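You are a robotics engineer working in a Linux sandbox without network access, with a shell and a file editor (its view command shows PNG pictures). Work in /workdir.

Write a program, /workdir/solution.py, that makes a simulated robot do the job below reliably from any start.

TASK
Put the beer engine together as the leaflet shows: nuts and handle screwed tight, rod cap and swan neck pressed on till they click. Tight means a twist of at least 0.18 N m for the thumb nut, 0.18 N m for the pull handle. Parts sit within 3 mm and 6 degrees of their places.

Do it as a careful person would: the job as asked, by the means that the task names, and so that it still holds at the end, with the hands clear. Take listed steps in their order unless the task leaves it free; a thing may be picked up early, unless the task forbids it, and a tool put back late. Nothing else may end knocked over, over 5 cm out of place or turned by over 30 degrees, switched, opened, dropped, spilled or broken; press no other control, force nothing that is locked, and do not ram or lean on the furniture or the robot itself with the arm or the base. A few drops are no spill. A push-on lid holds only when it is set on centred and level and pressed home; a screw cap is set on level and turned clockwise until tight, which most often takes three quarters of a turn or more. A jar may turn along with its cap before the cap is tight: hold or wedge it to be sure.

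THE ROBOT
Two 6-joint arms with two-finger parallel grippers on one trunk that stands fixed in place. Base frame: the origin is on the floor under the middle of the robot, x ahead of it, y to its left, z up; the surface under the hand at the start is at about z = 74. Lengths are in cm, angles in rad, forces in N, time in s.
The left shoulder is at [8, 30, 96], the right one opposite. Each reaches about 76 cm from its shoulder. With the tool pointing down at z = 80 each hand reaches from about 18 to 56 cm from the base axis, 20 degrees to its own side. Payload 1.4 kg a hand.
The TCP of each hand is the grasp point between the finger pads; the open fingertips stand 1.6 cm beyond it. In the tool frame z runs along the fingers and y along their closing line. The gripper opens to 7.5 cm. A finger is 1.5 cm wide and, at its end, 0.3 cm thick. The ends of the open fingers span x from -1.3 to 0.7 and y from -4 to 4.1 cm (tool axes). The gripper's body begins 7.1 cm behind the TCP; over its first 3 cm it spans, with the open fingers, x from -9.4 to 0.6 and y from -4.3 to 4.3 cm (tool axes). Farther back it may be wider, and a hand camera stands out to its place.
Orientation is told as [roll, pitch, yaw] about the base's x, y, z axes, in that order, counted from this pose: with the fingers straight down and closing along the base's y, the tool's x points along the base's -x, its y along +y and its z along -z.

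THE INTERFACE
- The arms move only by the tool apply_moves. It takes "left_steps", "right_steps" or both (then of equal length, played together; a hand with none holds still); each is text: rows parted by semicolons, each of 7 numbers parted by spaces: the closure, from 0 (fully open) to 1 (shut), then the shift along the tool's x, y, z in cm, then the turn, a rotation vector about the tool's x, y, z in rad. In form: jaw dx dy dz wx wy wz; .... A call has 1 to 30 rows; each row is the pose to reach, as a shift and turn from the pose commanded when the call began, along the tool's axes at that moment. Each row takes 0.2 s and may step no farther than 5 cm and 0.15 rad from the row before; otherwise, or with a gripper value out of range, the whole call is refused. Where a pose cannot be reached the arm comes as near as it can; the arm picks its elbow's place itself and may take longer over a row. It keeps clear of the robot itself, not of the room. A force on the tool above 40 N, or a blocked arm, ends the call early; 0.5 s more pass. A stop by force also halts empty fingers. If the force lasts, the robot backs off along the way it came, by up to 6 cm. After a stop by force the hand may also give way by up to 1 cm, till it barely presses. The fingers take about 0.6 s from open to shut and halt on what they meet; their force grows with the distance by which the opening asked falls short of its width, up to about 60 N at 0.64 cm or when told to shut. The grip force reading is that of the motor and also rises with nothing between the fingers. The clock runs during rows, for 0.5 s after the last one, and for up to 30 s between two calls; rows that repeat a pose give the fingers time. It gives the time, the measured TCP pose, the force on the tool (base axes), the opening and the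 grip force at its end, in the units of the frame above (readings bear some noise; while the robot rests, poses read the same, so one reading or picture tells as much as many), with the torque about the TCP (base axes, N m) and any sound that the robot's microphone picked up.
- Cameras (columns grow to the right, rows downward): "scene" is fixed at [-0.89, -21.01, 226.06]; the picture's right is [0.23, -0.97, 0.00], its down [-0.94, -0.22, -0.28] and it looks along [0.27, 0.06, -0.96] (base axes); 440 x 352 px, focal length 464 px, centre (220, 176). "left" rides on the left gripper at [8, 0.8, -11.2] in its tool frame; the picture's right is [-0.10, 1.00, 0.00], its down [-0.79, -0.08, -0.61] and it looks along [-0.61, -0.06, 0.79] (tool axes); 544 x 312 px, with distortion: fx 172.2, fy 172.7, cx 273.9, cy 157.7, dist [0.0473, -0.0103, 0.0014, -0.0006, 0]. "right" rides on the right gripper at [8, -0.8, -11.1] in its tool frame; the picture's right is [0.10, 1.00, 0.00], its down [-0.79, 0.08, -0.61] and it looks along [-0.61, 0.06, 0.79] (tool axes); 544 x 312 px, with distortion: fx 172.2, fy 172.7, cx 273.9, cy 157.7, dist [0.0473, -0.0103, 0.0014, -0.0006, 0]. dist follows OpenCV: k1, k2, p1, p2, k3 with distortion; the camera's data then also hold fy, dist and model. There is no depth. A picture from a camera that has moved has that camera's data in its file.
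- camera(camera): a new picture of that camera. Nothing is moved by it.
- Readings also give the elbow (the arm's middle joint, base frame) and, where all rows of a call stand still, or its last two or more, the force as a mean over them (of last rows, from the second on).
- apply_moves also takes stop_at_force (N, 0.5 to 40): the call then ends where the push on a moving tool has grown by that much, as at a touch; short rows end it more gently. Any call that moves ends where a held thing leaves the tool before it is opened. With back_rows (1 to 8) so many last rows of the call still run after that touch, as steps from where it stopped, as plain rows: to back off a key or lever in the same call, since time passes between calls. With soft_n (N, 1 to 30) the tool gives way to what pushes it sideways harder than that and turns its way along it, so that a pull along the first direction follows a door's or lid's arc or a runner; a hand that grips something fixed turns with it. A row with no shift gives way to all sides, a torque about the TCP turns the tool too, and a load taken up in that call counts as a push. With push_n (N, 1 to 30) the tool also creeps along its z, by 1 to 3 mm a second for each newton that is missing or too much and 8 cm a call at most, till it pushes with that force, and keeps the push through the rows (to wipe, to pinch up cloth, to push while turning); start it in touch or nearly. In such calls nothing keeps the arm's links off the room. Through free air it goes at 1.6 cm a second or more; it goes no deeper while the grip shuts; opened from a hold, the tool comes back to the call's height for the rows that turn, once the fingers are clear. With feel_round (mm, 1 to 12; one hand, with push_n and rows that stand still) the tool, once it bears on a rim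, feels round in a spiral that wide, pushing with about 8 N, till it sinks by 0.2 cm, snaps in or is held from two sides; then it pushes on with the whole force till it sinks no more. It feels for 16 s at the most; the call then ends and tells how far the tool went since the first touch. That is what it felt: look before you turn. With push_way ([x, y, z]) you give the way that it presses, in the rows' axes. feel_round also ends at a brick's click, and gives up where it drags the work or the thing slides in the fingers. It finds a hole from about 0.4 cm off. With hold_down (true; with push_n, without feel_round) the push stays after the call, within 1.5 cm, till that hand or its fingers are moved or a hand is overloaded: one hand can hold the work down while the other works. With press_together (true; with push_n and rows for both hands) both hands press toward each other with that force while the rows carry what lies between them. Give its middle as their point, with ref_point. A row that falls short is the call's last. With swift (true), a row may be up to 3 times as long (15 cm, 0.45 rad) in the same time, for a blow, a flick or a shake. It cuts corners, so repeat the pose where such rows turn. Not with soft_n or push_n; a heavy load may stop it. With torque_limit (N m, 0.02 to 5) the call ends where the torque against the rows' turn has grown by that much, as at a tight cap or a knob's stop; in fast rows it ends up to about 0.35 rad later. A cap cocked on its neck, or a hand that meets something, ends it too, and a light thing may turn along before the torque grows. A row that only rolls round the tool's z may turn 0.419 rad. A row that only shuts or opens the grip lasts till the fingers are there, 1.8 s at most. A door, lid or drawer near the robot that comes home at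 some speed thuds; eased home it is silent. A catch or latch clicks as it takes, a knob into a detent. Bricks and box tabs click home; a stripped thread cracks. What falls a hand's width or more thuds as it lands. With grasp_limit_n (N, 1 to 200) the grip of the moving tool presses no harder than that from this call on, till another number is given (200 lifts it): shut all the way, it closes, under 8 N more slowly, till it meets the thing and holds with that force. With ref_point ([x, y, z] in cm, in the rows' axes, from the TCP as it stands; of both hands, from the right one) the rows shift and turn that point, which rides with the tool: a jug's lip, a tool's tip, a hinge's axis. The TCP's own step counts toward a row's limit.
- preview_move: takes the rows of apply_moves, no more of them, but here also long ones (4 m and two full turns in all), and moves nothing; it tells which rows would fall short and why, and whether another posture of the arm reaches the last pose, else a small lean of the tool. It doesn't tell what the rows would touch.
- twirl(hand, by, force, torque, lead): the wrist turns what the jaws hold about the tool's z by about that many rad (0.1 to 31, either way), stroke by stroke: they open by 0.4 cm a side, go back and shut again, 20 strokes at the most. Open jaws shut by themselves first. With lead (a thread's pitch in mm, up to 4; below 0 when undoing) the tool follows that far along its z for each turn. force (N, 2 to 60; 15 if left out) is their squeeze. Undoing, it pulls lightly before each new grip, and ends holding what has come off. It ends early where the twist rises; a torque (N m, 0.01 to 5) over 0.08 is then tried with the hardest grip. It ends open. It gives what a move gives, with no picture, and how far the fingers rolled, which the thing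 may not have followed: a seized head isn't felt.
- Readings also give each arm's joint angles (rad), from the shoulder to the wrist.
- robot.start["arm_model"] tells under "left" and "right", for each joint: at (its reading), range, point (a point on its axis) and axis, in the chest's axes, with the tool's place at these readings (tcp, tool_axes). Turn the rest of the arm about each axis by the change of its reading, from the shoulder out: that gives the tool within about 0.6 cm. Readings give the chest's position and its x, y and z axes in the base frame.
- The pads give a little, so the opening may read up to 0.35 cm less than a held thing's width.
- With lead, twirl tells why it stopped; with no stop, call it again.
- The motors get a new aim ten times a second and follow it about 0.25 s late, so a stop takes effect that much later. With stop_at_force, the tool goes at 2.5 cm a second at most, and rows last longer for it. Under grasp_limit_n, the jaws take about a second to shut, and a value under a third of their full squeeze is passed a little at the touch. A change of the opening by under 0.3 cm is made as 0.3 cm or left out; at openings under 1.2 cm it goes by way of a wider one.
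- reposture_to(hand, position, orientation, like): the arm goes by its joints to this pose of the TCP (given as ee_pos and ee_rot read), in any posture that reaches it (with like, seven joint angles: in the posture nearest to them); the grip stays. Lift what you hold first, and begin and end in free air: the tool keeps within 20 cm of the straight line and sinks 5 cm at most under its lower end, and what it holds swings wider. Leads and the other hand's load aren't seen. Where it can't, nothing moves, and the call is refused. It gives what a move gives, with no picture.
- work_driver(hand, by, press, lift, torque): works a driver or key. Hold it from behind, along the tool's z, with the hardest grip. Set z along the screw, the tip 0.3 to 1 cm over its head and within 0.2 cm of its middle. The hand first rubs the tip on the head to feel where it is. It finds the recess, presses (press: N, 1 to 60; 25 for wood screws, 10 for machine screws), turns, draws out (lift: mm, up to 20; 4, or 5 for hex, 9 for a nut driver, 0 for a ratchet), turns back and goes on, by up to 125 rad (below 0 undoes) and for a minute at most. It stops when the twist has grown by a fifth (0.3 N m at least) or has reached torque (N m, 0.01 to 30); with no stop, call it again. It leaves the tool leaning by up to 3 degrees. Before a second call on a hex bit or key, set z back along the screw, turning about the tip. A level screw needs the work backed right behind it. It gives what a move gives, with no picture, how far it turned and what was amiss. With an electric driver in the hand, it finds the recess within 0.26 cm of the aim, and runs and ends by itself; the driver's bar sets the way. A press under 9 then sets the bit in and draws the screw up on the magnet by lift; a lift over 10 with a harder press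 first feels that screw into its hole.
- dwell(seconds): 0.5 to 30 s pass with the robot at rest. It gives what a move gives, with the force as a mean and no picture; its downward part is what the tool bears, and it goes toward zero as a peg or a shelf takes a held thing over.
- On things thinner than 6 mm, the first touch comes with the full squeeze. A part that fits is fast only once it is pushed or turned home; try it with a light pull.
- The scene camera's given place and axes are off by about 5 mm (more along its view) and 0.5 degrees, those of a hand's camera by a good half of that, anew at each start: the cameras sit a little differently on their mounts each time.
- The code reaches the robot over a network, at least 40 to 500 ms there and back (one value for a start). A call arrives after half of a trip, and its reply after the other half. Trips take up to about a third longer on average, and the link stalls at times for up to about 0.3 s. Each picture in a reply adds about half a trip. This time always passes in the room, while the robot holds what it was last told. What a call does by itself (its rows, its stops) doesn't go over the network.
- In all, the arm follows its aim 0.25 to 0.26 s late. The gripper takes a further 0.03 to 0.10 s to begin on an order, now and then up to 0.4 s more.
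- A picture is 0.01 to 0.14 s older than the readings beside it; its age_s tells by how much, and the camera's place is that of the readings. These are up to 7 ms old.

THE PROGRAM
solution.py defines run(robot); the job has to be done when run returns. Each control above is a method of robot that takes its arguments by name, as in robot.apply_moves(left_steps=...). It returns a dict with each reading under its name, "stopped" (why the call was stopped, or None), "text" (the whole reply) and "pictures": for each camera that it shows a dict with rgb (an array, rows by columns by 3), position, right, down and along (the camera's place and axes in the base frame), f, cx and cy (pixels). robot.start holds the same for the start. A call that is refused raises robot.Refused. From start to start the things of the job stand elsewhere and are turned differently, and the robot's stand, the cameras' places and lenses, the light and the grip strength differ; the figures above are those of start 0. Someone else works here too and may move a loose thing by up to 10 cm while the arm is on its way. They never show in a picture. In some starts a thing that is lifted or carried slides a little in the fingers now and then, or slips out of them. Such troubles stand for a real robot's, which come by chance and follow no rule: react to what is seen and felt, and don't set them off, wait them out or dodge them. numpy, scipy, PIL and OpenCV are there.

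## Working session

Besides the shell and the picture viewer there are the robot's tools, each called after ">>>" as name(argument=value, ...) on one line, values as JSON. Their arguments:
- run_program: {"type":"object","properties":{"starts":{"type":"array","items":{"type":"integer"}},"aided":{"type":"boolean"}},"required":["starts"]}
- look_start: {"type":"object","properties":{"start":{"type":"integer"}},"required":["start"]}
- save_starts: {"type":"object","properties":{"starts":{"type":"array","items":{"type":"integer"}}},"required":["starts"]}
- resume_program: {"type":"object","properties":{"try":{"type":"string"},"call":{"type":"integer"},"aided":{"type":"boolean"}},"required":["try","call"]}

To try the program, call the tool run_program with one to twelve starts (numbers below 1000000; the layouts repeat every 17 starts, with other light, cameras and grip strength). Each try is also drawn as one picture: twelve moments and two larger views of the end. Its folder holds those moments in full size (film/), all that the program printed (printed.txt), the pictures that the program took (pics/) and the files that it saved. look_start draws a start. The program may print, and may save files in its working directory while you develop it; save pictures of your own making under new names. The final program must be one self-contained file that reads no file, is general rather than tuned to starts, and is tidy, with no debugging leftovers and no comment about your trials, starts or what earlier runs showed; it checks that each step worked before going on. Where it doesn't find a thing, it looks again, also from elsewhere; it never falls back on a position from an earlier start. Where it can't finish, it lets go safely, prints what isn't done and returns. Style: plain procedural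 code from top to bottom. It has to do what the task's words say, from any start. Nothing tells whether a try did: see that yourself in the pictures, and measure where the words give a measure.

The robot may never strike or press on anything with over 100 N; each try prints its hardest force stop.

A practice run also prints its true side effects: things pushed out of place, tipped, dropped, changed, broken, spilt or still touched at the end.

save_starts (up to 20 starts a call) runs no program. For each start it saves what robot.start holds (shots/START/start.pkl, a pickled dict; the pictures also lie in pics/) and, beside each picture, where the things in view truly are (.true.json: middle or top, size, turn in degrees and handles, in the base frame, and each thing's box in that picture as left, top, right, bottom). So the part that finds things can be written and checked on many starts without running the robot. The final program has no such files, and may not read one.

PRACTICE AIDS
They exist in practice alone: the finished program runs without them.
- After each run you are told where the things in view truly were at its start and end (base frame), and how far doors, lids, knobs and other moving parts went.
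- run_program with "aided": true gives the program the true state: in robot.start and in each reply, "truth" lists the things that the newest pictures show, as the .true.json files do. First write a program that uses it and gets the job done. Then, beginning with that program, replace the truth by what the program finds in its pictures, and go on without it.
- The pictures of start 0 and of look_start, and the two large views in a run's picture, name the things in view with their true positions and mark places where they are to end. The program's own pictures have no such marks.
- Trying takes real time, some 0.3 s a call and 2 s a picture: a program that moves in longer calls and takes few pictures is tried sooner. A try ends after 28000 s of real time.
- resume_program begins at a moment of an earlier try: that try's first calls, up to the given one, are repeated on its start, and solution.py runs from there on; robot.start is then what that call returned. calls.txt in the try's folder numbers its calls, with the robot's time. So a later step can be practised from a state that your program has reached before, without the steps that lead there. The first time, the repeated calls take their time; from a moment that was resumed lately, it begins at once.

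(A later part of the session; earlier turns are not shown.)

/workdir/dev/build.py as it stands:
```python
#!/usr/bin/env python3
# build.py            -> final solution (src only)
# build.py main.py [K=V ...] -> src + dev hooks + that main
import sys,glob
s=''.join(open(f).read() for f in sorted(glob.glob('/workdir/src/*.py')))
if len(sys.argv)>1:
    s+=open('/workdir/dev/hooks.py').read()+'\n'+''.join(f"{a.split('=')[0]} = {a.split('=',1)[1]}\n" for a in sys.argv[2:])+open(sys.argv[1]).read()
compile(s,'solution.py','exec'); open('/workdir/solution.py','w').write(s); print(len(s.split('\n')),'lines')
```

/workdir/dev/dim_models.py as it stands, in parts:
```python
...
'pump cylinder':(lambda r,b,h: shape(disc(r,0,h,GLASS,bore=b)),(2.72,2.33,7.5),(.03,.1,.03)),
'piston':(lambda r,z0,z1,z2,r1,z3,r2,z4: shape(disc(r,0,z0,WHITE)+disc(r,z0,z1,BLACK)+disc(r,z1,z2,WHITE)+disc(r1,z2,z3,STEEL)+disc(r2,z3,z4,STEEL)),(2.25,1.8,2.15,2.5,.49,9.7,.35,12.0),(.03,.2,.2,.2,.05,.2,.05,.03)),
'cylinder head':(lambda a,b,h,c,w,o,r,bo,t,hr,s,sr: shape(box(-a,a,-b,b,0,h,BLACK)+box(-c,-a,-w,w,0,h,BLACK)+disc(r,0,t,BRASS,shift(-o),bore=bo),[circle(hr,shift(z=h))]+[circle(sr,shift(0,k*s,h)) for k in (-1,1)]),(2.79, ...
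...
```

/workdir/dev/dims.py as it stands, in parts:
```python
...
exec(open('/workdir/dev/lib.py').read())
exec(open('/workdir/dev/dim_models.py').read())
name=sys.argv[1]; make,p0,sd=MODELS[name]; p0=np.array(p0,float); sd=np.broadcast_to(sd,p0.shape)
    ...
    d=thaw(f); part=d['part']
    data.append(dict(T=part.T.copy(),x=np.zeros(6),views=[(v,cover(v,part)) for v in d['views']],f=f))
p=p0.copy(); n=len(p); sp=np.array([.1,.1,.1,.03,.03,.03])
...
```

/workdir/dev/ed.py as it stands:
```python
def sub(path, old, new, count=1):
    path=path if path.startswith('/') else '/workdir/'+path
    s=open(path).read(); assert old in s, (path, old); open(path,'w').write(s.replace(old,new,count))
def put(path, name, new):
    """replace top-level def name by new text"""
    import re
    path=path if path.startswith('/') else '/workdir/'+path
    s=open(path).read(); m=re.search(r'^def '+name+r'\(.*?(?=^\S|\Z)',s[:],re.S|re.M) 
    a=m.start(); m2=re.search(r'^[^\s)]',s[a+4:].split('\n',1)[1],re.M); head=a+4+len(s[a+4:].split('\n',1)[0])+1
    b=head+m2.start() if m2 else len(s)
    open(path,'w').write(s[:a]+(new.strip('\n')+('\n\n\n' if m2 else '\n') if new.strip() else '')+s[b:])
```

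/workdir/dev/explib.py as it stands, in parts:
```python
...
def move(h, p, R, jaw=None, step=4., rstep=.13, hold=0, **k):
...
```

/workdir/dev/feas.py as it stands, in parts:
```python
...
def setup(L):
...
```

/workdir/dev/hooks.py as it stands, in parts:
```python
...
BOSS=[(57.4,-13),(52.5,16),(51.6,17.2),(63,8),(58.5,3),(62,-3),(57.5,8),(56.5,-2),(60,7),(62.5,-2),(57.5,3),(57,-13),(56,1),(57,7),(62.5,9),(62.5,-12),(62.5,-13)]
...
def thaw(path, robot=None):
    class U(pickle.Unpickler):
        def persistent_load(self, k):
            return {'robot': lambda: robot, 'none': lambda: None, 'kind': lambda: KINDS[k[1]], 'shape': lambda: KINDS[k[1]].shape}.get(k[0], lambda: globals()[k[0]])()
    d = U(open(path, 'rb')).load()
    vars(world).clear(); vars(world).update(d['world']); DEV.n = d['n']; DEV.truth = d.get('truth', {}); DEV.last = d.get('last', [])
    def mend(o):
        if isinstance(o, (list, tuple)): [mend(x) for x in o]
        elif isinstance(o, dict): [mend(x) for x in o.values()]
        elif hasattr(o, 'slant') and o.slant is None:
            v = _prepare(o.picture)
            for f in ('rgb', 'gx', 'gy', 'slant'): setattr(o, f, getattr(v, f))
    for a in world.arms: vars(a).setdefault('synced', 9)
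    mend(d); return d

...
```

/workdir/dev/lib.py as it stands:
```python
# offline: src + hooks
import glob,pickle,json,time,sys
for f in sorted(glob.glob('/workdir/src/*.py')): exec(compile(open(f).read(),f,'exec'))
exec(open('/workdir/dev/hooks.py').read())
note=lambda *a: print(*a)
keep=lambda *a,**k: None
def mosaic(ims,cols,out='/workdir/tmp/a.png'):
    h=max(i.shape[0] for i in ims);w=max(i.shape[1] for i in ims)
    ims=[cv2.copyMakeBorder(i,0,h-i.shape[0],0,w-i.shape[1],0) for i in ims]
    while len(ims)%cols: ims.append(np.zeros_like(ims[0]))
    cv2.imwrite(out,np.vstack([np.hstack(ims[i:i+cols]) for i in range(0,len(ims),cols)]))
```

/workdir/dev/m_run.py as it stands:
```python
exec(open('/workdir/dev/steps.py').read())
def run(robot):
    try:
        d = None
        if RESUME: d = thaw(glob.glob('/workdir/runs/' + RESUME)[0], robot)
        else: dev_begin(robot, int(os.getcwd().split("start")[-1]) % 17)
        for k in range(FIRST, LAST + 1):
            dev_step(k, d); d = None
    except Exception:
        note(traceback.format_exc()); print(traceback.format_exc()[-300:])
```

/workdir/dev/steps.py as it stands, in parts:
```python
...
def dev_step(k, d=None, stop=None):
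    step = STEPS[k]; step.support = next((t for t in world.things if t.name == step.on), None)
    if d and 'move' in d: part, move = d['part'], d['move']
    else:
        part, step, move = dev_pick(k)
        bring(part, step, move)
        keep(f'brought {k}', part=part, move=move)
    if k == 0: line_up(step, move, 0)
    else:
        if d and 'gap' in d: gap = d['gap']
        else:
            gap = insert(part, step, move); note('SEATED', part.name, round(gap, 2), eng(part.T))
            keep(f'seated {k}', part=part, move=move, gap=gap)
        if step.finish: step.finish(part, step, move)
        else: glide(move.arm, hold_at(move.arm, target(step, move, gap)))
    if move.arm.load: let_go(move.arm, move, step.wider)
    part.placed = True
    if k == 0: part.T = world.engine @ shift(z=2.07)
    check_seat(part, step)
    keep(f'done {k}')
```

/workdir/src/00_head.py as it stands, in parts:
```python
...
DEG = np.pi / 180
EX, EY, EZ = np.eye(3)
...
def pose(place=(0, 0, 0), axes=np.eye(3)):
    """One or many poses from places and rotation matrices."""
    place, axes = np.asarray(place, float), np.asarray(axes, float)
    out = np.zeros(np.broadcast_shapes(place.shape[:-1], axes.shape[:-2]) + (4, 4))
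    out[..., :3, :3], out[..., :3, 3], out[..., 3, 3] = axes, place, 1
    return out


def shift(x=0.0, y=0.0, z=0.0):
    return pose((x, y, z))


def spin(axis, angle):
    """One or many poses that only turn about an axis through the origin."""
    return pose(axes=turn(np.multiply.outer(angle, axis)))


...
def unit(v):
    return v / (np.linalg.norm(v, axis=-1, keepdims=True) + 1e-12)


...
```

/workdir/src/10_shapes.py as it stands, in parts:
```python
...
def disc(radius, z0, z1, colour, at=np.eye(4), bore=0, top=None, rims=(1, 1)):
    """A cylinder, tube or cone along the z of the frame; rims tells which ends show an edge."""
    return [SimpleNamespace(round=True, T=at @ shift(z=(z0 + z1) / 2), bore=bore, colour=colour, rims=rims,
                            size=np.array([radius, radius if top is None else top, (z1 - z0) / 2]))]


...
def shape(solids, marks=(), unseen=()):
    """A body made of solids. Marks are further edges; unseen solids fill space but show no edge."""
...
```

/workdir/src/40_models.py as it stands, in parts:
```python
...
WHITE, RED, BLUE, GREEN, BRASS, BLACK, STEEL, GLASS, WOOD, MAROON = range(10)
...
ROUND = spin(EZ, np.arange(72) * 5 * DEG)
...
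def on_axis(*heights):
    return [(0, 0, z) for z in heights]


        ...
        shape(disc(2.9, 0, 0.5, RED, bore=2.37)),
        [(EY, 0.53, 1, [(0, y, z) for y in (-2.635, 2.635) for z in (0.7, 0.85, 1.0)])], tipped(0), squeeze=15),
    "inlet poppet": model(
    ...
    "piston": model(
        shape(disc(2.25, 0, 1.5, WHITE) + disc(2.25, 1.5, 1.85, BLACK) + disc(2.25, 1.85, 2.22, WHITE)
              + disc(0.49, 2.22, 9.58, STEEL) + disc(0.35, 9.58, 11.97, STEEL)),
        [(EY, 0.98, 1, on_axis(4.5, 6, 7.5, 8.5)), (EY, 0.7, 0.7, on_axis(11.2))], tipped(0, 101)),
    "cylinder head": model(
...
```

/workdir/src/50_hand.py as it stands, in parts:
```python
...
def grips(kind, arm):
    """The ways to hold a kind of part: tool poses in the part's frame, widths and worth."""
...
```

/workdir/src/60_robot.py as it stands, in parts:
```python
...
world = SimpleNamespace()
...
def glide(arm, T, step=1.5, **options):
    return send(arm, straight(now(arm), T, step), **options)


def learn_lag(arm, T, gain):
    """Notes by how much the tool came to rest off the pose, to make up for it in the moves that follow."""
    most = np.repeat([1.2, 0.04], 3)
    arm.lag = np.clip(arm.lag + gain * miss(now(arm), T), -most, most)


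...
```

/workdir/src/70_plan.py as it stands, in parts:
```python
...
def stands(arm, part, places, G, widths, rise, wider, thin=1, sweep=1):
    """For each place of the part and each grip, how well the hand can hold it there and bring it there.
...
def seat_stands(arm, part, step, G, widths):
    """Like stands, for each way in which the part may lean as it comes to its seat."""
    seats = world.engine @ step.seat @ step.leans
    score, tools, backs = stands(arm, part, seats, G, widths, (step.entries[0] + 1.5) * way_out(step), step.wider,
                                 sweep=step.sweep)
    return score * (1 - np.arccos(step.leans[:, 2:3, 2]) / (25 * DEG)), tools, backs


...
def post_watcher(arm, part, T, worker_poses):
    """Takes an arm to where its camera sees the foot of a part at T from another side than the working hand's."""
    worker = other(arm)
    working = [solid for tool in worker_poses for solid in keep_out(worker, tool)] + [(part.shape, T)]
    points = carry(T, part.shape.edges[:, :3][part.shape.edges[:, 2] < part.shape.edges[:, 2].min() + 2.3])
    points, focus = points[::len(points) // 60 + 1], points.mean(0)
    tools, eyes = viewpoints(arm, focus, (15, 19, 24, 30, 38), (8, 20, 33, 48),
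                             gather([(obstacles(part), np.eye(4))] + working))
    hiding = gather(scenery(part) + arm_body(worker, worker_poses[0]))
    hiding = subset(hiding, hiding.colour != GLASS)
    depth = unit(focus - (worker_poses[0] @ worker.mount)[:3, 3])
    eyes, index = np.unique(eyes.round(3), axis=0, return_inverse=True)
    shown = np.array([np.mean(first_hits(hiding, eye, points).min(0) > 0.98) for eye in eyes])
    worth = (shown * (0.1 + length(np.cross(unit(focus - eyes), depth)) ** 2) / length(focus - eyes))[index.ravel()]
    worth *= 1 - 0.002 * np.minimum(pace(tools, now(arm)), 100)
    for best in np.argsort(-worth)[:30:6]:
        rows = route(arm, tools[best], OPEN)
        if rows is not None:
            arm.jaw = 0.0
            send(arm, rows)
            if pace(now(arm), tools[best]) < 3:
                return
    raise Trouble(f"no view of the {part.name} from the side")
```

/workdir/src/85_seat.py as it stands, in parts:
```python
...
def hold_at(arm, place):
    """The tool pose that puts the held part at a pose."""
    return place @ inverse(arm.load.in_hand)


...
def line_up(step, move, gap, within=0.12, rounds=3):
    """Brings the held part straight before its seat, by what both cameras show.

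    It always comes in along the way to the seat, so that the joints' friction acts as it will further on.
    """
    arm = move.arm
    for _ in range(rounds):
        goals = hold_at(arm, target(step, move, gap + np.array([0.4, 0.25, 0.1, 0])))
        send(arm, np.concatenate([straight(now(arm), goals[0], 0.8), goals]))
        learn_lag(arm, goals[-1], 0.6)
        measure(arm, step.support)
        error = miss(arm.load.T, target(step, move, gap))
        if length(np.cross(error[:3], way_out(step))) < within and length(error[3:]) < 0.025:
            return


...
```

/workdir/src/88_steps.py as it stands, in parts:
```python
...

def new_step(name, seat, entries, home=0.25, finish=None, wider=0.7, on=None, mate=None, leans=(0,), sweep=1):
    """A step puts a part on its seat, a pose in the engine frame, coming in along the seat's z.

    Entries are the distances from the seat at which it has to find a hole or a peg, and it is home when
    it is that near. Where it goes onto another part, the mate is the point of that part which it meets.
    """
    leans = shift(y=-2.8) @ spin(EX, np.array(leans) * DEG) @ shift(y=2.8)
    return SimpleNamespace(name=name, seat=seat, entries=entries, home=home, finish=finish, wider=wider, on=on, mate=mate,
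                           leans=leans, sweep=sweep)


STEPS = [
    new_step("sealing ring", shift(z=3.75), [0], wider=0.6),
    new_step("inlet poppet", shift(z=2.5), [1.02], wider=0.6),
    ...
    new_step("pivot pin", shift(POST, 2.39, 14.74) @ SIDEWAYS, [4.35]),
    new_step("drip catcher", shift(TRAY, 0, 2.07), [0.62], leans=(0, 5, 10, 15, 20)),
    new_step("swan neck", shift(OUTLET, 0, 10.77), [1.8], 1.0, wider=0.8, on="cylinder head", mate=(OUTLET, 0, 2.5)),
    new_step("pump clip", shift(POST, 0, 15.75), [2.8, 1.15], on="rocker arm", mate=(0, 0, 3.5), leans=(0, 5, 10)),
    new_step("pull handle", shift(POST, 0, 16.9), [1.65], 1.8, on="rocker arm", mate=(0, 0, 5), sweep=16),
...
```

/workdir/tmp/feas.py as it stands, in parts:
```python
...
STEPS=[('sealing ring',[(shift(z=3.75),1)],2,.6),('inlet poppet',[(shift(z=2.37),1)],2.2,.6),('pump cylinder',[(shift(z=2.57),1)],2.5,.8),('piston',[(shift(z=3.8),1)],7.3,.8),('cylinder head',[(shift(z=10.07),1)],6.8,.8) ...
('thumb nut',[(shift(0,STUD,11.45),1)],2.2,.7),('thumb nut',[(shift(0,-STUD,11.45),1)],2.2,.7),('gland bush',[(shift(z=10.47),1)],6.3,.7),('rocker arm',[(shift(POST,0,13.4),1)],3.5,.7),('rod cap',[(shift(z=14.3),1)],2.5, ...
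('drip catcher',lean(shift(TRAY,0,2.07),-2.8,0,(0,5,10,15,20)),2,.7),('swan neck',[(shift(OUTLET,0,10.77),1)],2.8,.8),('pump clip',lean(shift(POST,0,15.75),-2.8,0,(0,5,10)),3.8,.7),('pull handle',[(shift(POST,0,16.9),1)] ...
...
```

View /workdir/tmp/a.png

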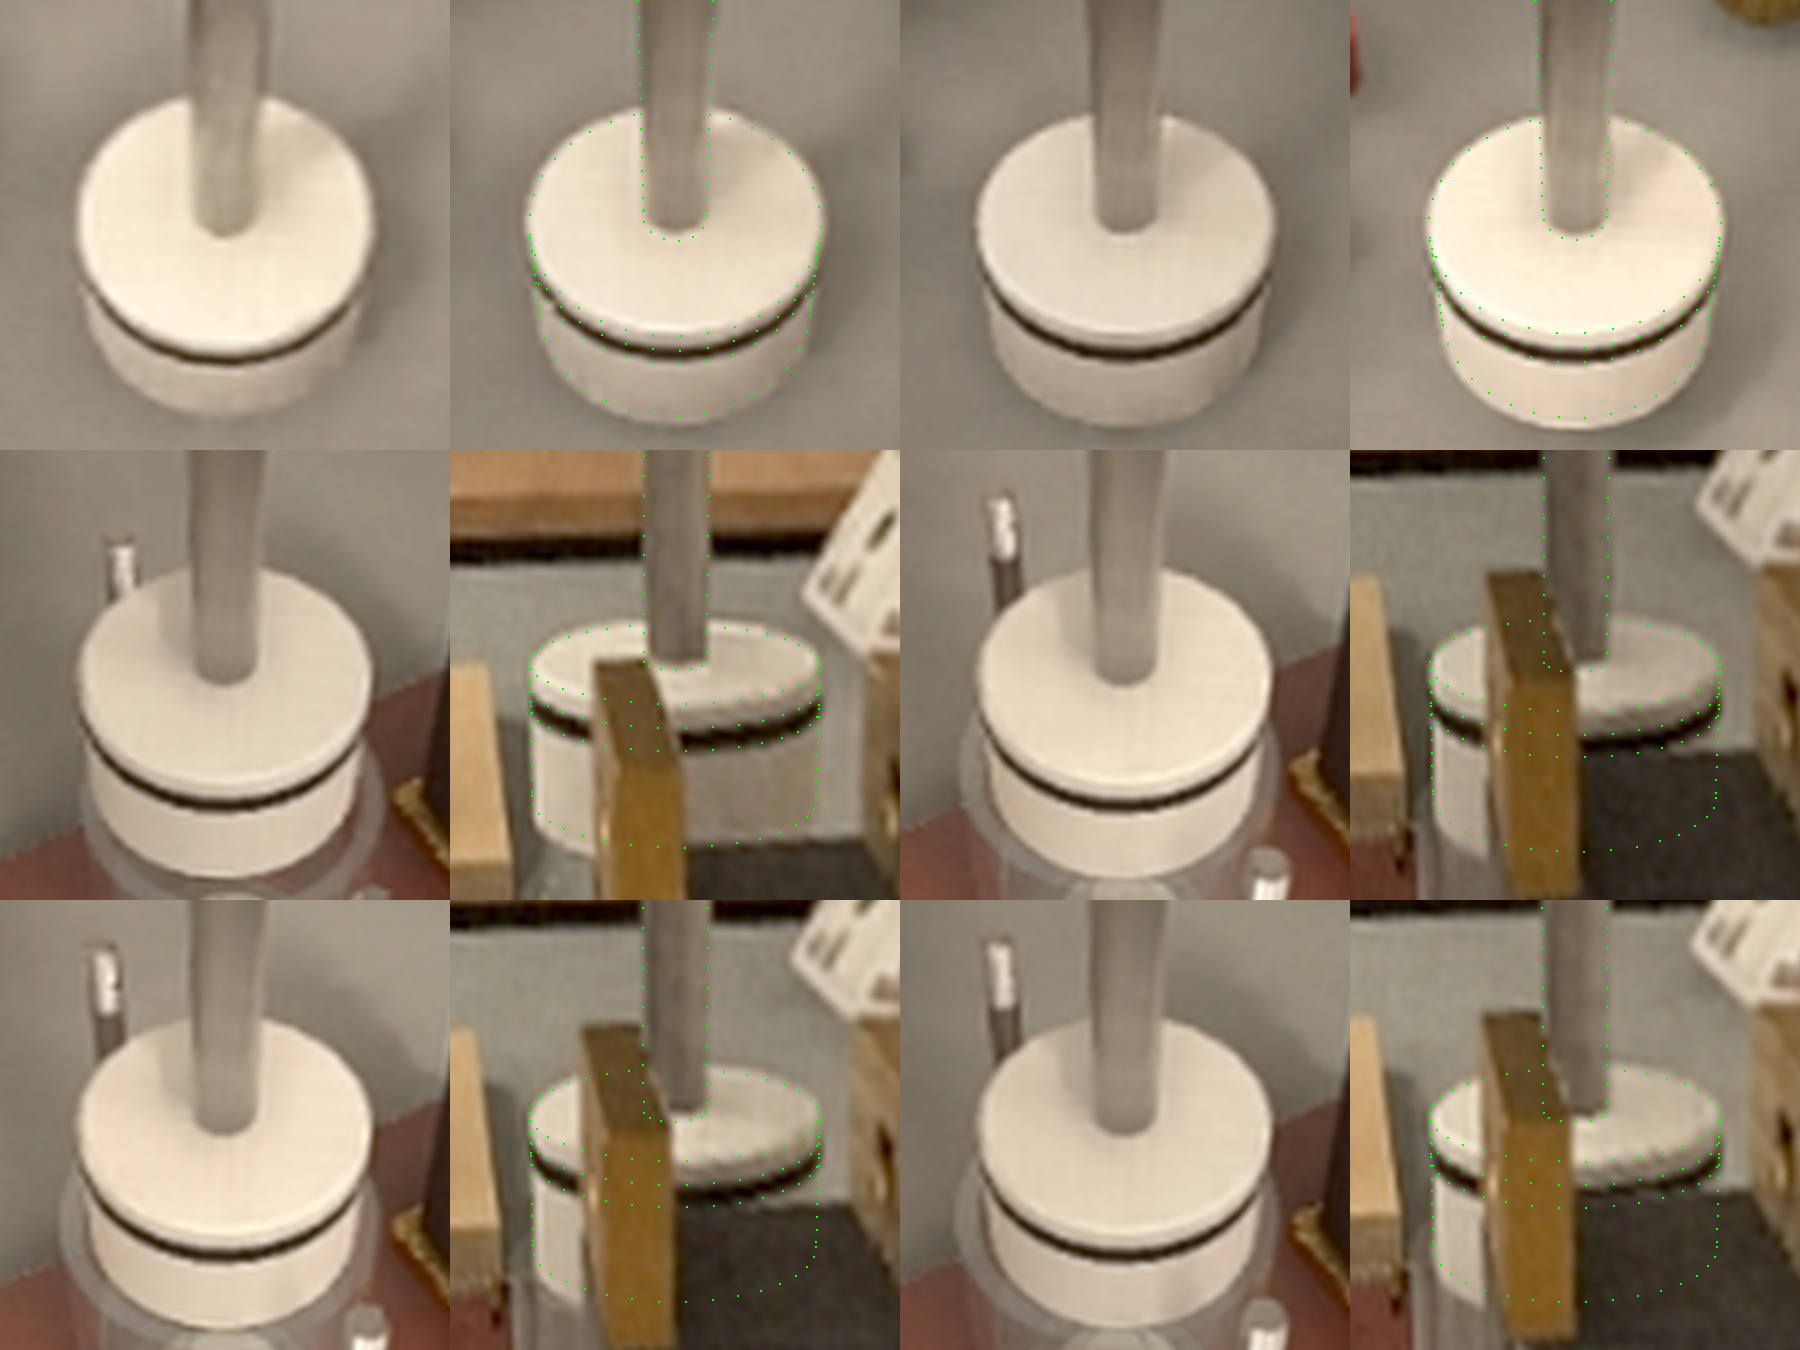

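```bash
cd /workdir && export OMP_NUM_THREADS=1 OPENBLAS_NUM_THREADS=1 && python3 - <<'E'
exec(open('dev/ed.py').read())
sub('dev/dim_models.py',"""(lambda r,z0,z1,z2,r1,z3,r2,z4: shape(disc(r,0,z0,WHITE)+disc(r,z0,z1,BLACK)+disc(r,z1,z2,WHITE)+disc(r1,z2,z3,STEEL)+disc(r2,z3,z4,STEEL)),(2.25,1.8,2.15,2.5,.49,9.7,.35,12.0),(.03,.2,.2,.2,.05,.2,.05,.03))""",
"""(lambda r,z0,z2,r1,z3,r2,z4: shape(disc(r,0,z0,WHITE)+disc(r,z0,z0+.38,BLACK)+disc(r,z0+.38,z2,WHITE)+disc(r1,z2,z3,STEEL)+disc(r2,z3,z4,STEEL)),(2.25,1.72,2.45,.49,9.7,.35,12.0),(.03,.1,.1,.05,.2,.05,.03))""")
sub('dev/dims.py',"data.append(dict(T=part.T.copy(),","data.append(dict(T=part.T@shift(z=float(os.environ.get('DZ',0))),")
E
DZ=-0.25 python3 dev/dims.py piston 020
```

```text
score 0.582
score 0.602
10 r=2.26(2.25±0.01) z0=1.77(1.72±0.02) z2=2.49(2.45±0.03) r1=0.48(0.49±0.01) z3=9.69(9.70±0.04) r2=0.33(0.35±0.01) z4=12.00(12.00±0.02)
```

View /workdir/tmp/a.png

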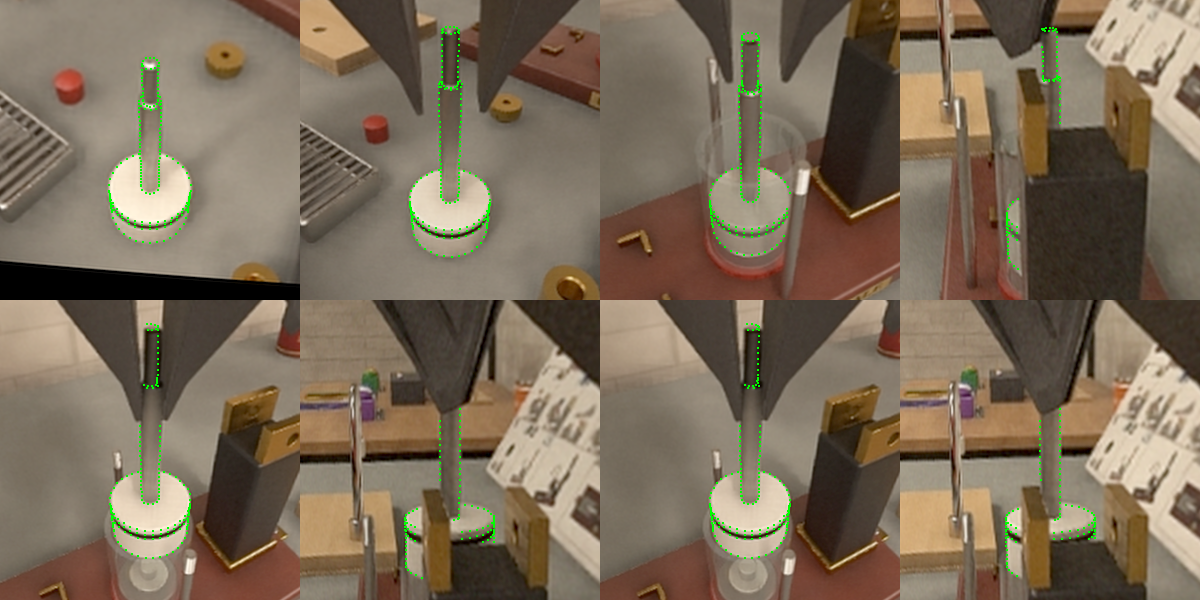

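```bash
cd /workdir && export OMP_NUM_THREADS=1 OPENBLAS_NUM_THREADS=1 && python3 - <<'E'
exec(open('dev/ed.py').read())
sub('src/40_models.py',"""disc(2.25, 0, 1.5, WHITE) + disc(2.25, 1.5, 1.85, BLACK) + disc(2.25, 1.85, 2.22, WHITE)
              + disc(0.49, 2.22, 9.58, STEEL) + disc(0.35, 9.58, 11.97, STEEL)),
        [(EY, 0.98, 1, on_axis(4.5, 6, 7.5, 8.5)), (EY, 0.7, 0.7, on_axis(11.2))]""","""disc(2.25, 0, 1.77, WHITE) + disc(2.25, 1.77, 2.15, BLACK) + disc(2.25, 2.15, 2.5, WHITE)
              + disc(0.48, 2.5, 9.69, STEEL) + disc(0.33, 9.69, 12, STEEL)),
        [(EY, 0.96, 1, on_axis(4.5, 6, 7.5, 8.5)), (EY, 0.66, 0.7, on_axis(11.2))]""")
sub('src/70_plan.py',"worth = (shown * (0.1","worth = (shown ** 4 * (0.1")
sub('src/85_seat.py',"""    for _ in range(rounds):
        goals""","""    for gain in (0.9, 0.6, 0.6, 0.6)[:rounds]:
        goals""")
sub('src/85_seat.py',"learn_lag(arm, goals[-1], 0.6)","learn_lag(arm, goals[-1], gain)")
put('src/88_steps.py','new_step','''
def new_step(name, seat, entries, home=0.25, finish=None, wider=0.7, on=None, mate=None, leans=np.eye(4)[None], sweep=1):
    """A step puts a part on its seat, a pose in the engine frame, coming in along the seat's z.

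    Entries are the distances from the seat at which it has to find a hole or a peg, and it is home when
    it is that near. Where it goes onto another part, the mate is the point of that part which it meets.
    """
    return SimpleNamespace(name=name, seat=seat, entries=entries, home=home, finish=finish, wider=wider, on=on, mate=mate,
                           leans=leans, sweep=sweep)


def hinged(*degrees):
    """Leans about a part's near edge."""
    return shift(y=-2.8) @ spin(EX, np.array(degrees) * DEG) @ shift(y=2.8)
''')
sub('src/88_steps.py',"leans=(0, 5, 10, 15, 20)","leans=hinged(0, 5, 10, 15, 20)")
sub('src/88_steps.py',"leans=(0, 5, 10)","leans=hinged(0, 5, 10)")
sub('src/88_steps.py','new_step("sealing ring", shift(z=3.75), [0], wider=0.6)','new_step("sealing ring", shift(z=3.3), [0.75], finish=hook, wider=0.6, leans=ROUND[::4] @ shift(y=-0.2) @ spin(EX, 10 * DEG))')
open('src/86_finish.py','w').write('''

# ---------------------------------------------------------------- making parts fast

def hook(part, step, move):
    """Draws the ring's low side against the boss, so that the high side drops past the boss's rim."""
    toward_low = unit(move.place[:3, 2] * (1, 1, 0))
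    glide(move.arm, hold_at(move.arm, pose(-0.3 * toward_low) @ move.place), 0.1)
''')
E
sed -i 's/    if k == 0: line_up(step, move, 0)/    if k < 0: pass/' dev/steps.py
sed -i "s/    for a in world.arms: vars(a).setdefault('synced', 9)/    for a in world.arms: vars(a).setdefault('synced', 9); a.balls = hand_balls(a.mount)/" dev/hooks.py
time python3 dev/feas.py all 0 | tr '\n' ';'
```

```text
0 0:r0.23t49a-51w0.53 3s;1 0:l0.09t50a-93w0.53 3s;2 0:l0.23t50a-93w0.53 3s;3 0:l0.23t49a-51w0.53 2s;4 0:l0.23t51a-62w0.53 2s;5 0:l0.10t58a-81w0.53 2s;6 0:l0.23t51a-62w0.53 2s;7 0:l0.15t51a-62w0.53 3s;8 0:r0.02t50a15w0.53>l0.10t41a-58w0.53 5s;9 0:l0.10t61a-44w0.53 2s;10 0:l0.23t51a-62w0.53 3s;11 0:r0.23t49a-51w0.53 3s;12 0:l0.15t51a-62w0.53 3s;13 0:l0.23t50a-93w0.53 3s;14 0:l0.23t49a-51w0.53 2s;15 0:r0.15t57a-40w0.53 2s;16 0:r0.17t54a-43w0.53 2s;
real	0m43.050s
user	0m37.036s
sys	0m5.731s
```

```bash
cd /workdir && export OMP_NUM_THREADS=1 OPENBLAS_NUM_THREADS=1 && cat > tmp/r1.py <<'E'
__name__='x'
exec(open('/workdir/dev/feas.py').read())
for L in (1,8,9,2):
    setup(L); step=STEPS[0]; part=[t for t in world.things if t.name==step.name][0]
    print(L,part.T[:3,3],BOSS[L])
    for arm in world.arms:
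        G,w,worth=grips(part.kind,arm)
        take=stands(arm,part,part.T[None],G,w,2.5*EZ,1.4)[0][0]
        seat=seat_stands(arm,part,step,G,w)[0].max(0)/.6
        tilt=np.degrees(np.arccos(-G[:,2,2]))*np.sign(G[:,0,2])
        print(' ',arm.side,len(G))
        for i in np.argsort(-(take+.05)*(seat+.05)*worth)[:6]: print('    tilt %.0f'%tilt[i],G[i,:3,3],'worth %.2f take %.2f seat %.2f'%(worth[i],take[i],seat[i]))
E
python3 tmp/r1.py
```

```text
1 [ 59.2  -11.2   76.75] (52.5, 16)
  left 80
    tilt 50 [-0.95 -2.63  1.51] worth 0.59 take 0.41 seat 0.63
    tilt 50 [-0.95  2.63  1.51] worth 0.59 take 0.37 seat 0.64
    tilt 45 [-0.88  2.63  1.59] worth 0.54 take 0.37 seat 0.65
    tilt 45 [-0.88 -2.63  1.59] worth 0.54 take 0.37 seat 0.64
    tilt 60 [-1.05  2.63  1.34] worth 0.29 take 0.47 seat 0.62
    tilt 55 [-1.    2.63  1.43] worth 0.29 take 0.43 seat 0.63
  right 80
    tilt 30 [-0.66  2.63  1.65] worth 0.67 take 1.04 seat 0.00
    tilt 50 [-0.95  2.63  1.51] worth 0.59 take 1.05 seat 0.00
    tilt 45 [-0.88  2.63  1.59] worth 0.54 take 1.05 seat 0.00
    tilt 40 [-0.82  2.63  1.67] worth 0.54 take 1.05 seat 0.00
    tilt 40 [-0.82 -2.63  1.67] worth 0.54 take 1.02 seat 0.00
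    tilt 35 [-0.74  2.63  1.73] worth 0.49 take 1.05 seat 0.00
8 [ 69.8  -13.8   76.75] (60, 7)
  left 80
    tilt 50 [-0.95  2.63  1.51] worth 0.59 take 0.00 seat 0.64
    tilt 50 [-0.95 -2.63  1.51] worth 0.59 take 0.00 seat 0.61
    tilt 40 [-0.82  2.63  1.67] worth 0.54 take 0.00 seat 0.66
    tilt 45 [-0.88  2.63  1.59] worth 0.54 take 0.00 seat 0.65
    tilt 35 [-0.74  2.63  1.73] worth 0.49 take 0.00 seat 0.63
    tilt 45 [-0.88 -2.63  1.59] worth 0.54 take 0.00 seat 0.47
  right 80
    tilt 50 [-0.95  2.63  1.51] worth 0.59 take 0.84 seat 0.00
    tilt 45 [-0.88  2.63  1.59] worth 0.54 take 0.76 seat 0.00
    tilt 40 [-0.82  2.63  1.67] worth 0.54 take 0.68 seat 0.00
    tilt 50 [-0.95 -2.63  1.51] worth 0.59 take 0.53 seat 0.00
    tilt 55 [-1.    2.63  1.43] worth 0.29 take 0.83 seat 0.00
    tilt 50 [-0.95  2.63  1.36] worth 0.33 take 0.72 seat 0.00
9 [ 54.5  -23.8   76.75] (62.5, -2)
  left 80
    tilt 60 [-1.05  2.63  1.34] worth 0.29 take 0.95 seat 0.62
    tilt 60 [-1.05 -2.63  1.34] worth 0.29 take 0.93 seat 0.59
    tilt 60 [-0.71  2.63  1.18] worth 0.17 take 0.75 seat 0.24
    tilt 50 [-0.95  2.63  1.51] worth 0.59 take 0.00 seat 0.62
    tilt 45 [-0.88  2.63  1.59] worth 0.54 take 0.00 seat 0.63
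    tilt 40 [-0.82  2.63  1.67] worth 0.54 take 0.00 seat 0.56
  right 80
    tilt 30 [-0.66 -2.63  1.65] worth 0.67 take 1.05 seat 0.00
    tilt 30 [-0.66  2.63  1.65] worth 0.67 take 1.05 seat 0.00
    tilt 50 [-0.95  2.63  1.51] worth 0.59 take 1.05 seat 0.00
    tilt 50 [-0.95 -2.63  1.51] worth 0.59 take 1.05 seat 0.00
    tilt 45 [-0.88  2.63  1.59] worth 0.54 take 1.05 seat 0.00
    tilt 40 [-0.82  2.63  1.67] worth 0.54 take 1.05 seat 0.00
2 [46.5  -4.2  76.75] (51.6, 17.2)
  left 80
    tilt 50 [-0.95 -2.63  1.51] worth 0.59 take 1.04 seat 0.63
    tilt 40 [-0.82 -2.63  1.67] worth 0.54 take 1.05 seat 0.65
    tilt 45 [-0.88 -2.63  1.59] worth 0.54 take 1.05 seat 0.64
    tilt 40 [-0.82  2.63  1.67] worth 0.54 take 0.91 seat 0.67
    tilt 35 [-0.74 -2.63  1.73] worth 0.49 take 1.05 seat 0.60
    tilt 35 [-0.74  2.63  1.73] worth 0.49 take 0.96 seat 0.64
  right 80
    tilt 30 [-0.66  2.63  1.65] worth 0.67 take 1.05 seat 0.00
    tilt 30 [-0.66 -2.63  1.65] worth 0.67 take 1.00 seat 0.00
    tilt 50 [-0.95  2.63  1.51] worth 0.59 take 1.04 seat 0.00
    tilt 40 [-0.82  2.63  1.67] worth 0.54 take 1.05 seat 0.00
    tilt 45 [-0.88  2.63  1.59] worth 0.54 take 1.05 seat 0.00
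    tilt 40 [-0.82 -2.63  1.67] worth 0.54 take 1.04 seat 0.00
```

```bash
cd /workdir && export OMP_NUM_THREADS=1 OPENBLAS_NUM_THREADS=1 && python3 - <<'E'
exec(open('dev/ed.py').read())
sub('src/88_steps.py','shift(z=3.3), [0.75]','shift(z=3.6), [0.45]')
sub('src/40_models.py','for z in (0.7, 0.85, 1.0)]','for z in (0.4, 0.55, 0.7, 0.85)]')
E
python3 tmp/r1.py | grep -A3 -E "left|^[0-9]" | grep -v "^--" | head -24; python3 dev/feas.py 1,5,8,9,15,16 0 | tr '\n' ';'
```

```text
1 [ 59.2  -11.2   76.75] (52.5, 16)
  left 82
    tilt 50 [-0.95 -2.63  1.51] worth 0.59 take 0.41 seat 1.00
    tilt 50 [-0.95  2.63  1.51] worth 0.59 take 0.37 seat 1.01
    tilt 45 [-0.88  2.63  1.59] worth 0.54 take 0.37 seat 1.03
8 [ 69.8  -13.8   76.75] (60, 7)
  left 82
    tilt 50 [-0.95  2.63  1.51] worth 0.59 take 0.00 seat 1.02
    tilt 45 [-0.88  2.63  1.59] worth 0.54 take 0.00 seat 1.02
    tilt 50 [-0.95 -2.63  1.51] worth 0.59 take 0.00 seat 0.92
9 [ 54.5  -23.8   76.75] (62.5, -2)
  left 82
    tilt 60 [-1.05  2.63  1.34] worth 0.29 take 0.95 seat 1.01
    tilt 60 [-1.05 -2.63  1.34] worth 0.29 take 0.93 seat 0.70
    tilt 50 [-0.95  2.63  1.51] worth 0.59 take 0.00 seat 1.00
2 [46.5  -4.2  76.75] (51.6, 17.2)
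  left 82
    tilt 50 [-0.95 -2.63  1.51] worth 0.59 take 1.04 seat 1.00
    tilt 45 [-0.88 -2.63  1.59] worth 0.54 take 1.05 seat 0.98
    tilt 40 [-0.82  2.63  1.67] worth 0.54 take 0.91 seat 1.02
1 0:l0.14t51a-98w0.53 3s;5 0:r0.16t60a-24w0.53 1s;8 0:r0.02t50a15w0.53>l0.16t43a-64w0.53 3s;9 0:r0.20t60a-20w0.53 1s;15 0:r0.32t57a-40w0.53 1s;16 0:r0.33t57a-40w0.53 2s;
```

```bash
cd /workdir && sed -i 's/for z in (0.4, 0.55, 0.7, 0.85)\]/for z in (0.55, 0.7, 0.85)]/' src/40_models.py && python3 dev/build.py dev/m_run.py RESUME=None FIRST=0 LAST=4
```

```text
1718 lines
```

>>> run_program(starts=[2,4,7,9], aided=true)

```text
start 2: the program ran to its end; ended at 136 s after 75 calls; force stops 0; side effects: none; picture: runs/023_start2/film.png
truly, at the start (base frame, cm): inlet poppet middle [35.3, 35.7, 75.3], turned -104.0 degrees; sealing ring middle [46.5, -4.2, 77.0], turned -91.0 degrees; pump cylinder middle [57.1, 50.0, 77.7], turned 124.0 degrees; piston middle [28.1, 18.6, 80.0], turned -89.0 degrees; cylinder head middle [28.9, 8.2, 75.3], turned -66.0 degrees; gland bush middle [24.4, 63.4, 75.1], turned 73.0 degrees; rocker arm middle [59.0, -29.2, 76.6], turned 9.0 degrees; pivot pin middle [45.1, -12.1, 76.8], turned -91.0 degrees; drip catcher middle [24.1, 28.5, 75.0], turned -86.0 degrees; pump clip middle [39.8, -29.3, 78.2], turned -47.0 degrees; thumb nut middle [57.7, 1.7, 74.8], turned -66.0 degrees; thumb nut middle [39.7, 22.7, 74.8], turned 19.0 degrees; rod cap middle [30.6, 28.7, 74.9], turned -167.0 degrees; swan neck middle [45.5, 46.6, 82.6], turned -88.0 degrees; pull handle middle [48.2, -18.2, 85.5], turned -91.0 degrees; peg board middle [46.4, -10.7, 75.7], turned -91.0 degrees
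truly, at the end (base frame, cm): inlet poppet middle [44.5, 32.9, 75.6], turned -147.0 degrees; sealing ring middle [51.9, 17.5, 76.4], turned -92.0 degrees; pump cylinder middle [57.1, 50.0, 77.7], turned 124.0 degrees; piston middle [28.1, 18.6, 80.0], turned -89.0 degrees; cylinder head middle [28.9, 8.2, 75.3], turned -66.0 degrees; gland bush middle [24.4, 63.4, 75.1], turned 73.0 degrees; rocker arm middle [59.0, -29.2, 76.6], turned 9.0 degrees; pivot pin middle [45.1, -12.1, 76.8], turned -91.0 degrees; drip catcher middle [24.1, 28.5, 75.0], turned -86.0 degrees; pump clip middle [39.8, -29.3, 78.2], turned -47.0 degrees; thumb nut middle [57.7, 1.7, 74.8], turned -66.0 degrees; thumb nut middle [39.7, 22.7, 74.8], turned 19.0 degrees; rod cap middle [30.6, 28.7, 74.9], turned -167.0 degrees; swan neck middle [45.5, 46.6, 82.6], turned -88.0 degrees; pull handle middle [48.2, -18.2, 85.5], turned -93.0 degrees; peg board middle [46.4, -10.7, 75.7], turned -91.0 degrees
ools[1])
    ~~~~~~^^^^^^^^^^^^^^^
  File "solution.py", line 994, in travel
    raise Trouble(f"the {arm.side} arm was stopped: {reply['stopped']}")
<run_path>.Trouble: the left arm was stopped: stopped in row 18 (left hand): the held thing left the tool; the commanded pose is now the measured one

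start 4: the program ran to its end; ended at 143 s after 73 calls; force stops 0; side effects: none; picture: runs/023_start4/film.png
truly, at the start (base frame, cm): inlet poppet middle [66.2, 22.6, 75.3], turned -44.0 degrees; sealing ring middle [50.0, -20.0, 77.0], turned -90.0 degrees; pump cylinder middle [28.6, 51.4, 77.7], turned -72.0 degrees; piston middle [38.1, 26.1, 80.0], turned 116.0 degrees; cylinder head middle [32.8, -25.1, 75.3], turned 166.0 degrees; gland bush middle [43.8, 10.1, 75.1], turned 112.0 degrees; rocker arm middle [45.0, -47.7, 76.6], turned 151.0 degrees; pivot pin middle [48.8, -28.0, 76.8], turned -90.0 degrees; drip catcher middle [32.0, 15.9, 75.0], turned -155.0 degrees; pump clip middle [63.1, -27.4, 78.2], turned -146.0 degrees; thumb nut middle [37.5, 2.7, 74.8], turned -31.0 degrees; thumb nut middle [39.4, -6.5, 74.8], turned -7.0 degrees; rod cap middle [46.3, -12.0, 74.9], turned 35.0 degrees; swan neck middle [58.9, 40.4, 82.6], turned -71.0 degrees; pull handle middle [52.0, -34.0, 85.5], turned -90.0 degrees; parts block middle [54.2, 42.0, 75.0], turned -71.0 degrees
truly, at the end (base frame, cm): inlet poppet middle [68.5, 18.4, 75.2], turned -35.0 degrees; sealing ring middle [56.9, 2.5, 76.4], turned -90.0 degrees; pump cylinder middle [28.6, 51.4, 77.7], turned -72.0 degrees; piston middle [38.1, 26.1, 80.0], turned 116.0 degrees; cylinder head middle [32.8, -25.1, 75.3], turned 166.0 degrees; gland bush middle [43.8, 10.1, 75.1], turned 112.0 degrees; rocker arm middle [45.0, -47.7, 76.6], turned 151.0 degrees; pivot pin middle [48.8, -28.0, 76.8], turned -90.0 degrees; drip catcher middle [32.0, 15.9, 75.0], turned -155.0 degrees; pump clip middle [63.1, -27.4, 78.2], turned -146.0 degrees; thumb nut middle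 [37.5, 2.7, 74.8], turned -31.0 degrees; thumb nut middle [39.4, -6.5, 74.8], turned -7.0 degrees; rod cap middle [46.3, -12.0, 74.9], turned 35.0 degrees; swan neck middle [58.9, 40.4, 82.6], turned -71.0 degrees; pull handle middle [52.0, -34.0, 85.5], turned -90.0 degrees; peg board middle [50.0, -26.5, 75.7], turned -90.0 degrees
v_step(k, d); d = None
    ~~~~~~~~^^^^^^
  File "<string>", line 44, in dev_step
  File "<string>", line 35, in dev_pick
  File "solution.py", line 1305, in take
    raise Trouble(f"the hand shut to {arm.width} cm on the {part.name}")
<run_path>.Trouble: the hand shut to 0.0 cm on the inlet poppet

start 7: the program ran to its end; ended at 329 s after 248 calls; force stops 0; side effects: be piston is still touched; picture: runs/023_start7/film.png
truly, at the start (base frame, cm): inlet poppet middle [37.8, 40.2, 75.3], turned -104.0 degrees; sealing ring middle [48.2, -24.5, 77.0], turned -95.0 degrees; pump cylinder middle [35.3, 23.3, 77.7], turned 136.0 degrees; piston middle [45.3, 15.7, 80.0], turned -88.0 degrees; cylinder head middle [32.5, -9.8, 75.3], turned 156.0 degrees; gland bush middle [44.4, 48.8, 75.1], turned 139.0 degrees; rocker arm middle [65.4, -22.9, 76.6], turned -81.0 degrees; pivot pin middle [46.3, -32.3, 76.8], turned -95.0 degrees; drip catcher middle [29.1, 9.4, 75.0], turned -64.0 degrees; pump clip middle [34.9, -53.5, 78.2], turned 164.0 degrees; thumb nut middle [46.4, 3.2, 74.8], turned -93.0 degrees; thumb nut middle [28.3, -24.7, 74.8], turned -75.0 degrees; rod cap middle [42.2, -1.5, 74.9], turned -59.0 degrees; swan neck middle [55.0, 29.9, 82.6], turned -92.0 degrees; pull handle middle [49.0, -38.6, 85.5], turned -95.0 degrees; peg board middle [47.6, -30.9, 75.7], turned -95.0 degrees
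truly, at the end (base frame, cm): inlet poppet middle [57.0, -2.5, 77.9], turned -133.0 degrees; pump cylinder middle [57.1, -2.6, 81.0], turned 35.0 degrees; piston middle [57.2, -2.5, 89.4], turned -130.0 degrees; cylinder head middle [32.5, -9.8, 75.3], turned 156.0 degrees; gland bush middle [44.4, 48.8, 75.1], turned 139.0 degrees; rocker arm middle [65.4, -22.9, 76.6], turned -81.0 degrees; pivot pin middle [46.3, -32.3, 76.8], turned -95.0 degrees; drip catcher middle [29.1, 9.4, 75.0], turned -64.0 degrees; pump clip middle [34.9, -53.5, 78.2], turned 164.0 degrees; thumb nut middle [46.4, 3.2, 74.8], turned -93.0 degrees; swan neck middle [55.0, 29.9, 82.6], turned -92.0 degrees; pull handle middle [49.0, -38.6, 85.5], turned -95.0 degrees; leaflet middle [72.6, 37.2, 87.3], turned -83.0 degrees; parts block middle [51.1, 33.1, 75.0], turned -92.0 degrees; peg board middle [47.6, -30.9, 75.7], turned -95.0 degrees
back (most recent call last):
  File "solution.py", line 1715, in run
    dev_step(k, d); d = None
    ~~~~~~~~^^^^^^
  File "<string>", line 51, in dev_step
  File "solution.py", line 1477, in insert
    raise Trouble(f"the {part.name} does not go in")
<run_path>.Trouble: the piston does not go in

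start 9: the program ran to its end; ended at 311 s after 219 calls; force stops 0; side effects: none; picture: runs/023_start9/film.png
truly, at the start (base frame, cm): inlet poppet middle [41.8, 34.7, 75.3], turned 56.0 degrees; sealing ring middle [54.5, -23.8, 77.0], turned -109.0 degrees; pump cylinder middle [45.7, 47.1, 77.7], turned -100.0 degrees; piston middle [35.9, 24.6, 80.0], turned -174.0 degrees; cylinder head middle [34.4, -21.4, 75.3], turned 64.0 degrees; gland bush middle [52.2, 8.4, 75.1], turned -81.0 degrees; rocker arm middle [32.6, -36.9, 76.6], turned 105.0 degrees; pivot pin middle [50.8, -31.0, 76.8], turned -109.0 degrees; drip catcher middle [44.6, 11.4, 75.0], turned 104.0 degrees; pump clip middle [61.0, -53.8, 78.2], turned -145.0 degrees; thumb nut middle [75.2, -20.8, 74.8], turned -41.0 degrees; thumb nut middle [47.8, -10.6, 74.8], turned -122.0 degrees; rod cap middle [39.2, 1.9, 74.9], turned -37.0 degrees; swan neck middle [63.2, 30.1, 82.6], turned -85.0 degrees; pull handle middle [51.9, -37.7, 85.5], turned -109.0 degrees; parts block middle [59.0, 32.8, 75.0], turned -85.0 degrees
truly, at the end (base frame, cm): sealing ring middle [62.0, -2.6, 76.4], turned 167.0 degrees; pump cylinder middle [62.1, -2.5, 80.4], turned -109.0 degrees; piston middle [62.1, -2.5, 83.8], turned 96.0 degrees; cylinder head middle [62.0, -1.0, 85.0], turned -90.0 degrees; gland bush middle [52.2, 8.4, 75.1], turned -81.0 degrees; drip catcher middle [44.6, 11.4, 75.0], turned 104.0 degrees; pump clip middle [61.0, -53.8, 78.2], turned -145.0 degrees; thumb nut middle [75.2, -20.8, 74.8], turned -41.0 degrees; thumb nut middle [47.8, -10.6, 74.8], turned -122.0 degrees; swan neck middle [63.2, 30.1, 82.6], turned -85.0 degrees; pull handle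 middle [51.9, -37.7, 85.5], turned -109.0 degrees; peg board middle [52.4, -29.9, 75.7], turned -109.0 degrees; leaflet middle [81.7, 16.6, 87.3], turned -95.0 degrees; parts block middle [59.0, 32.8, 75.0], turned -85.0 degrees
```

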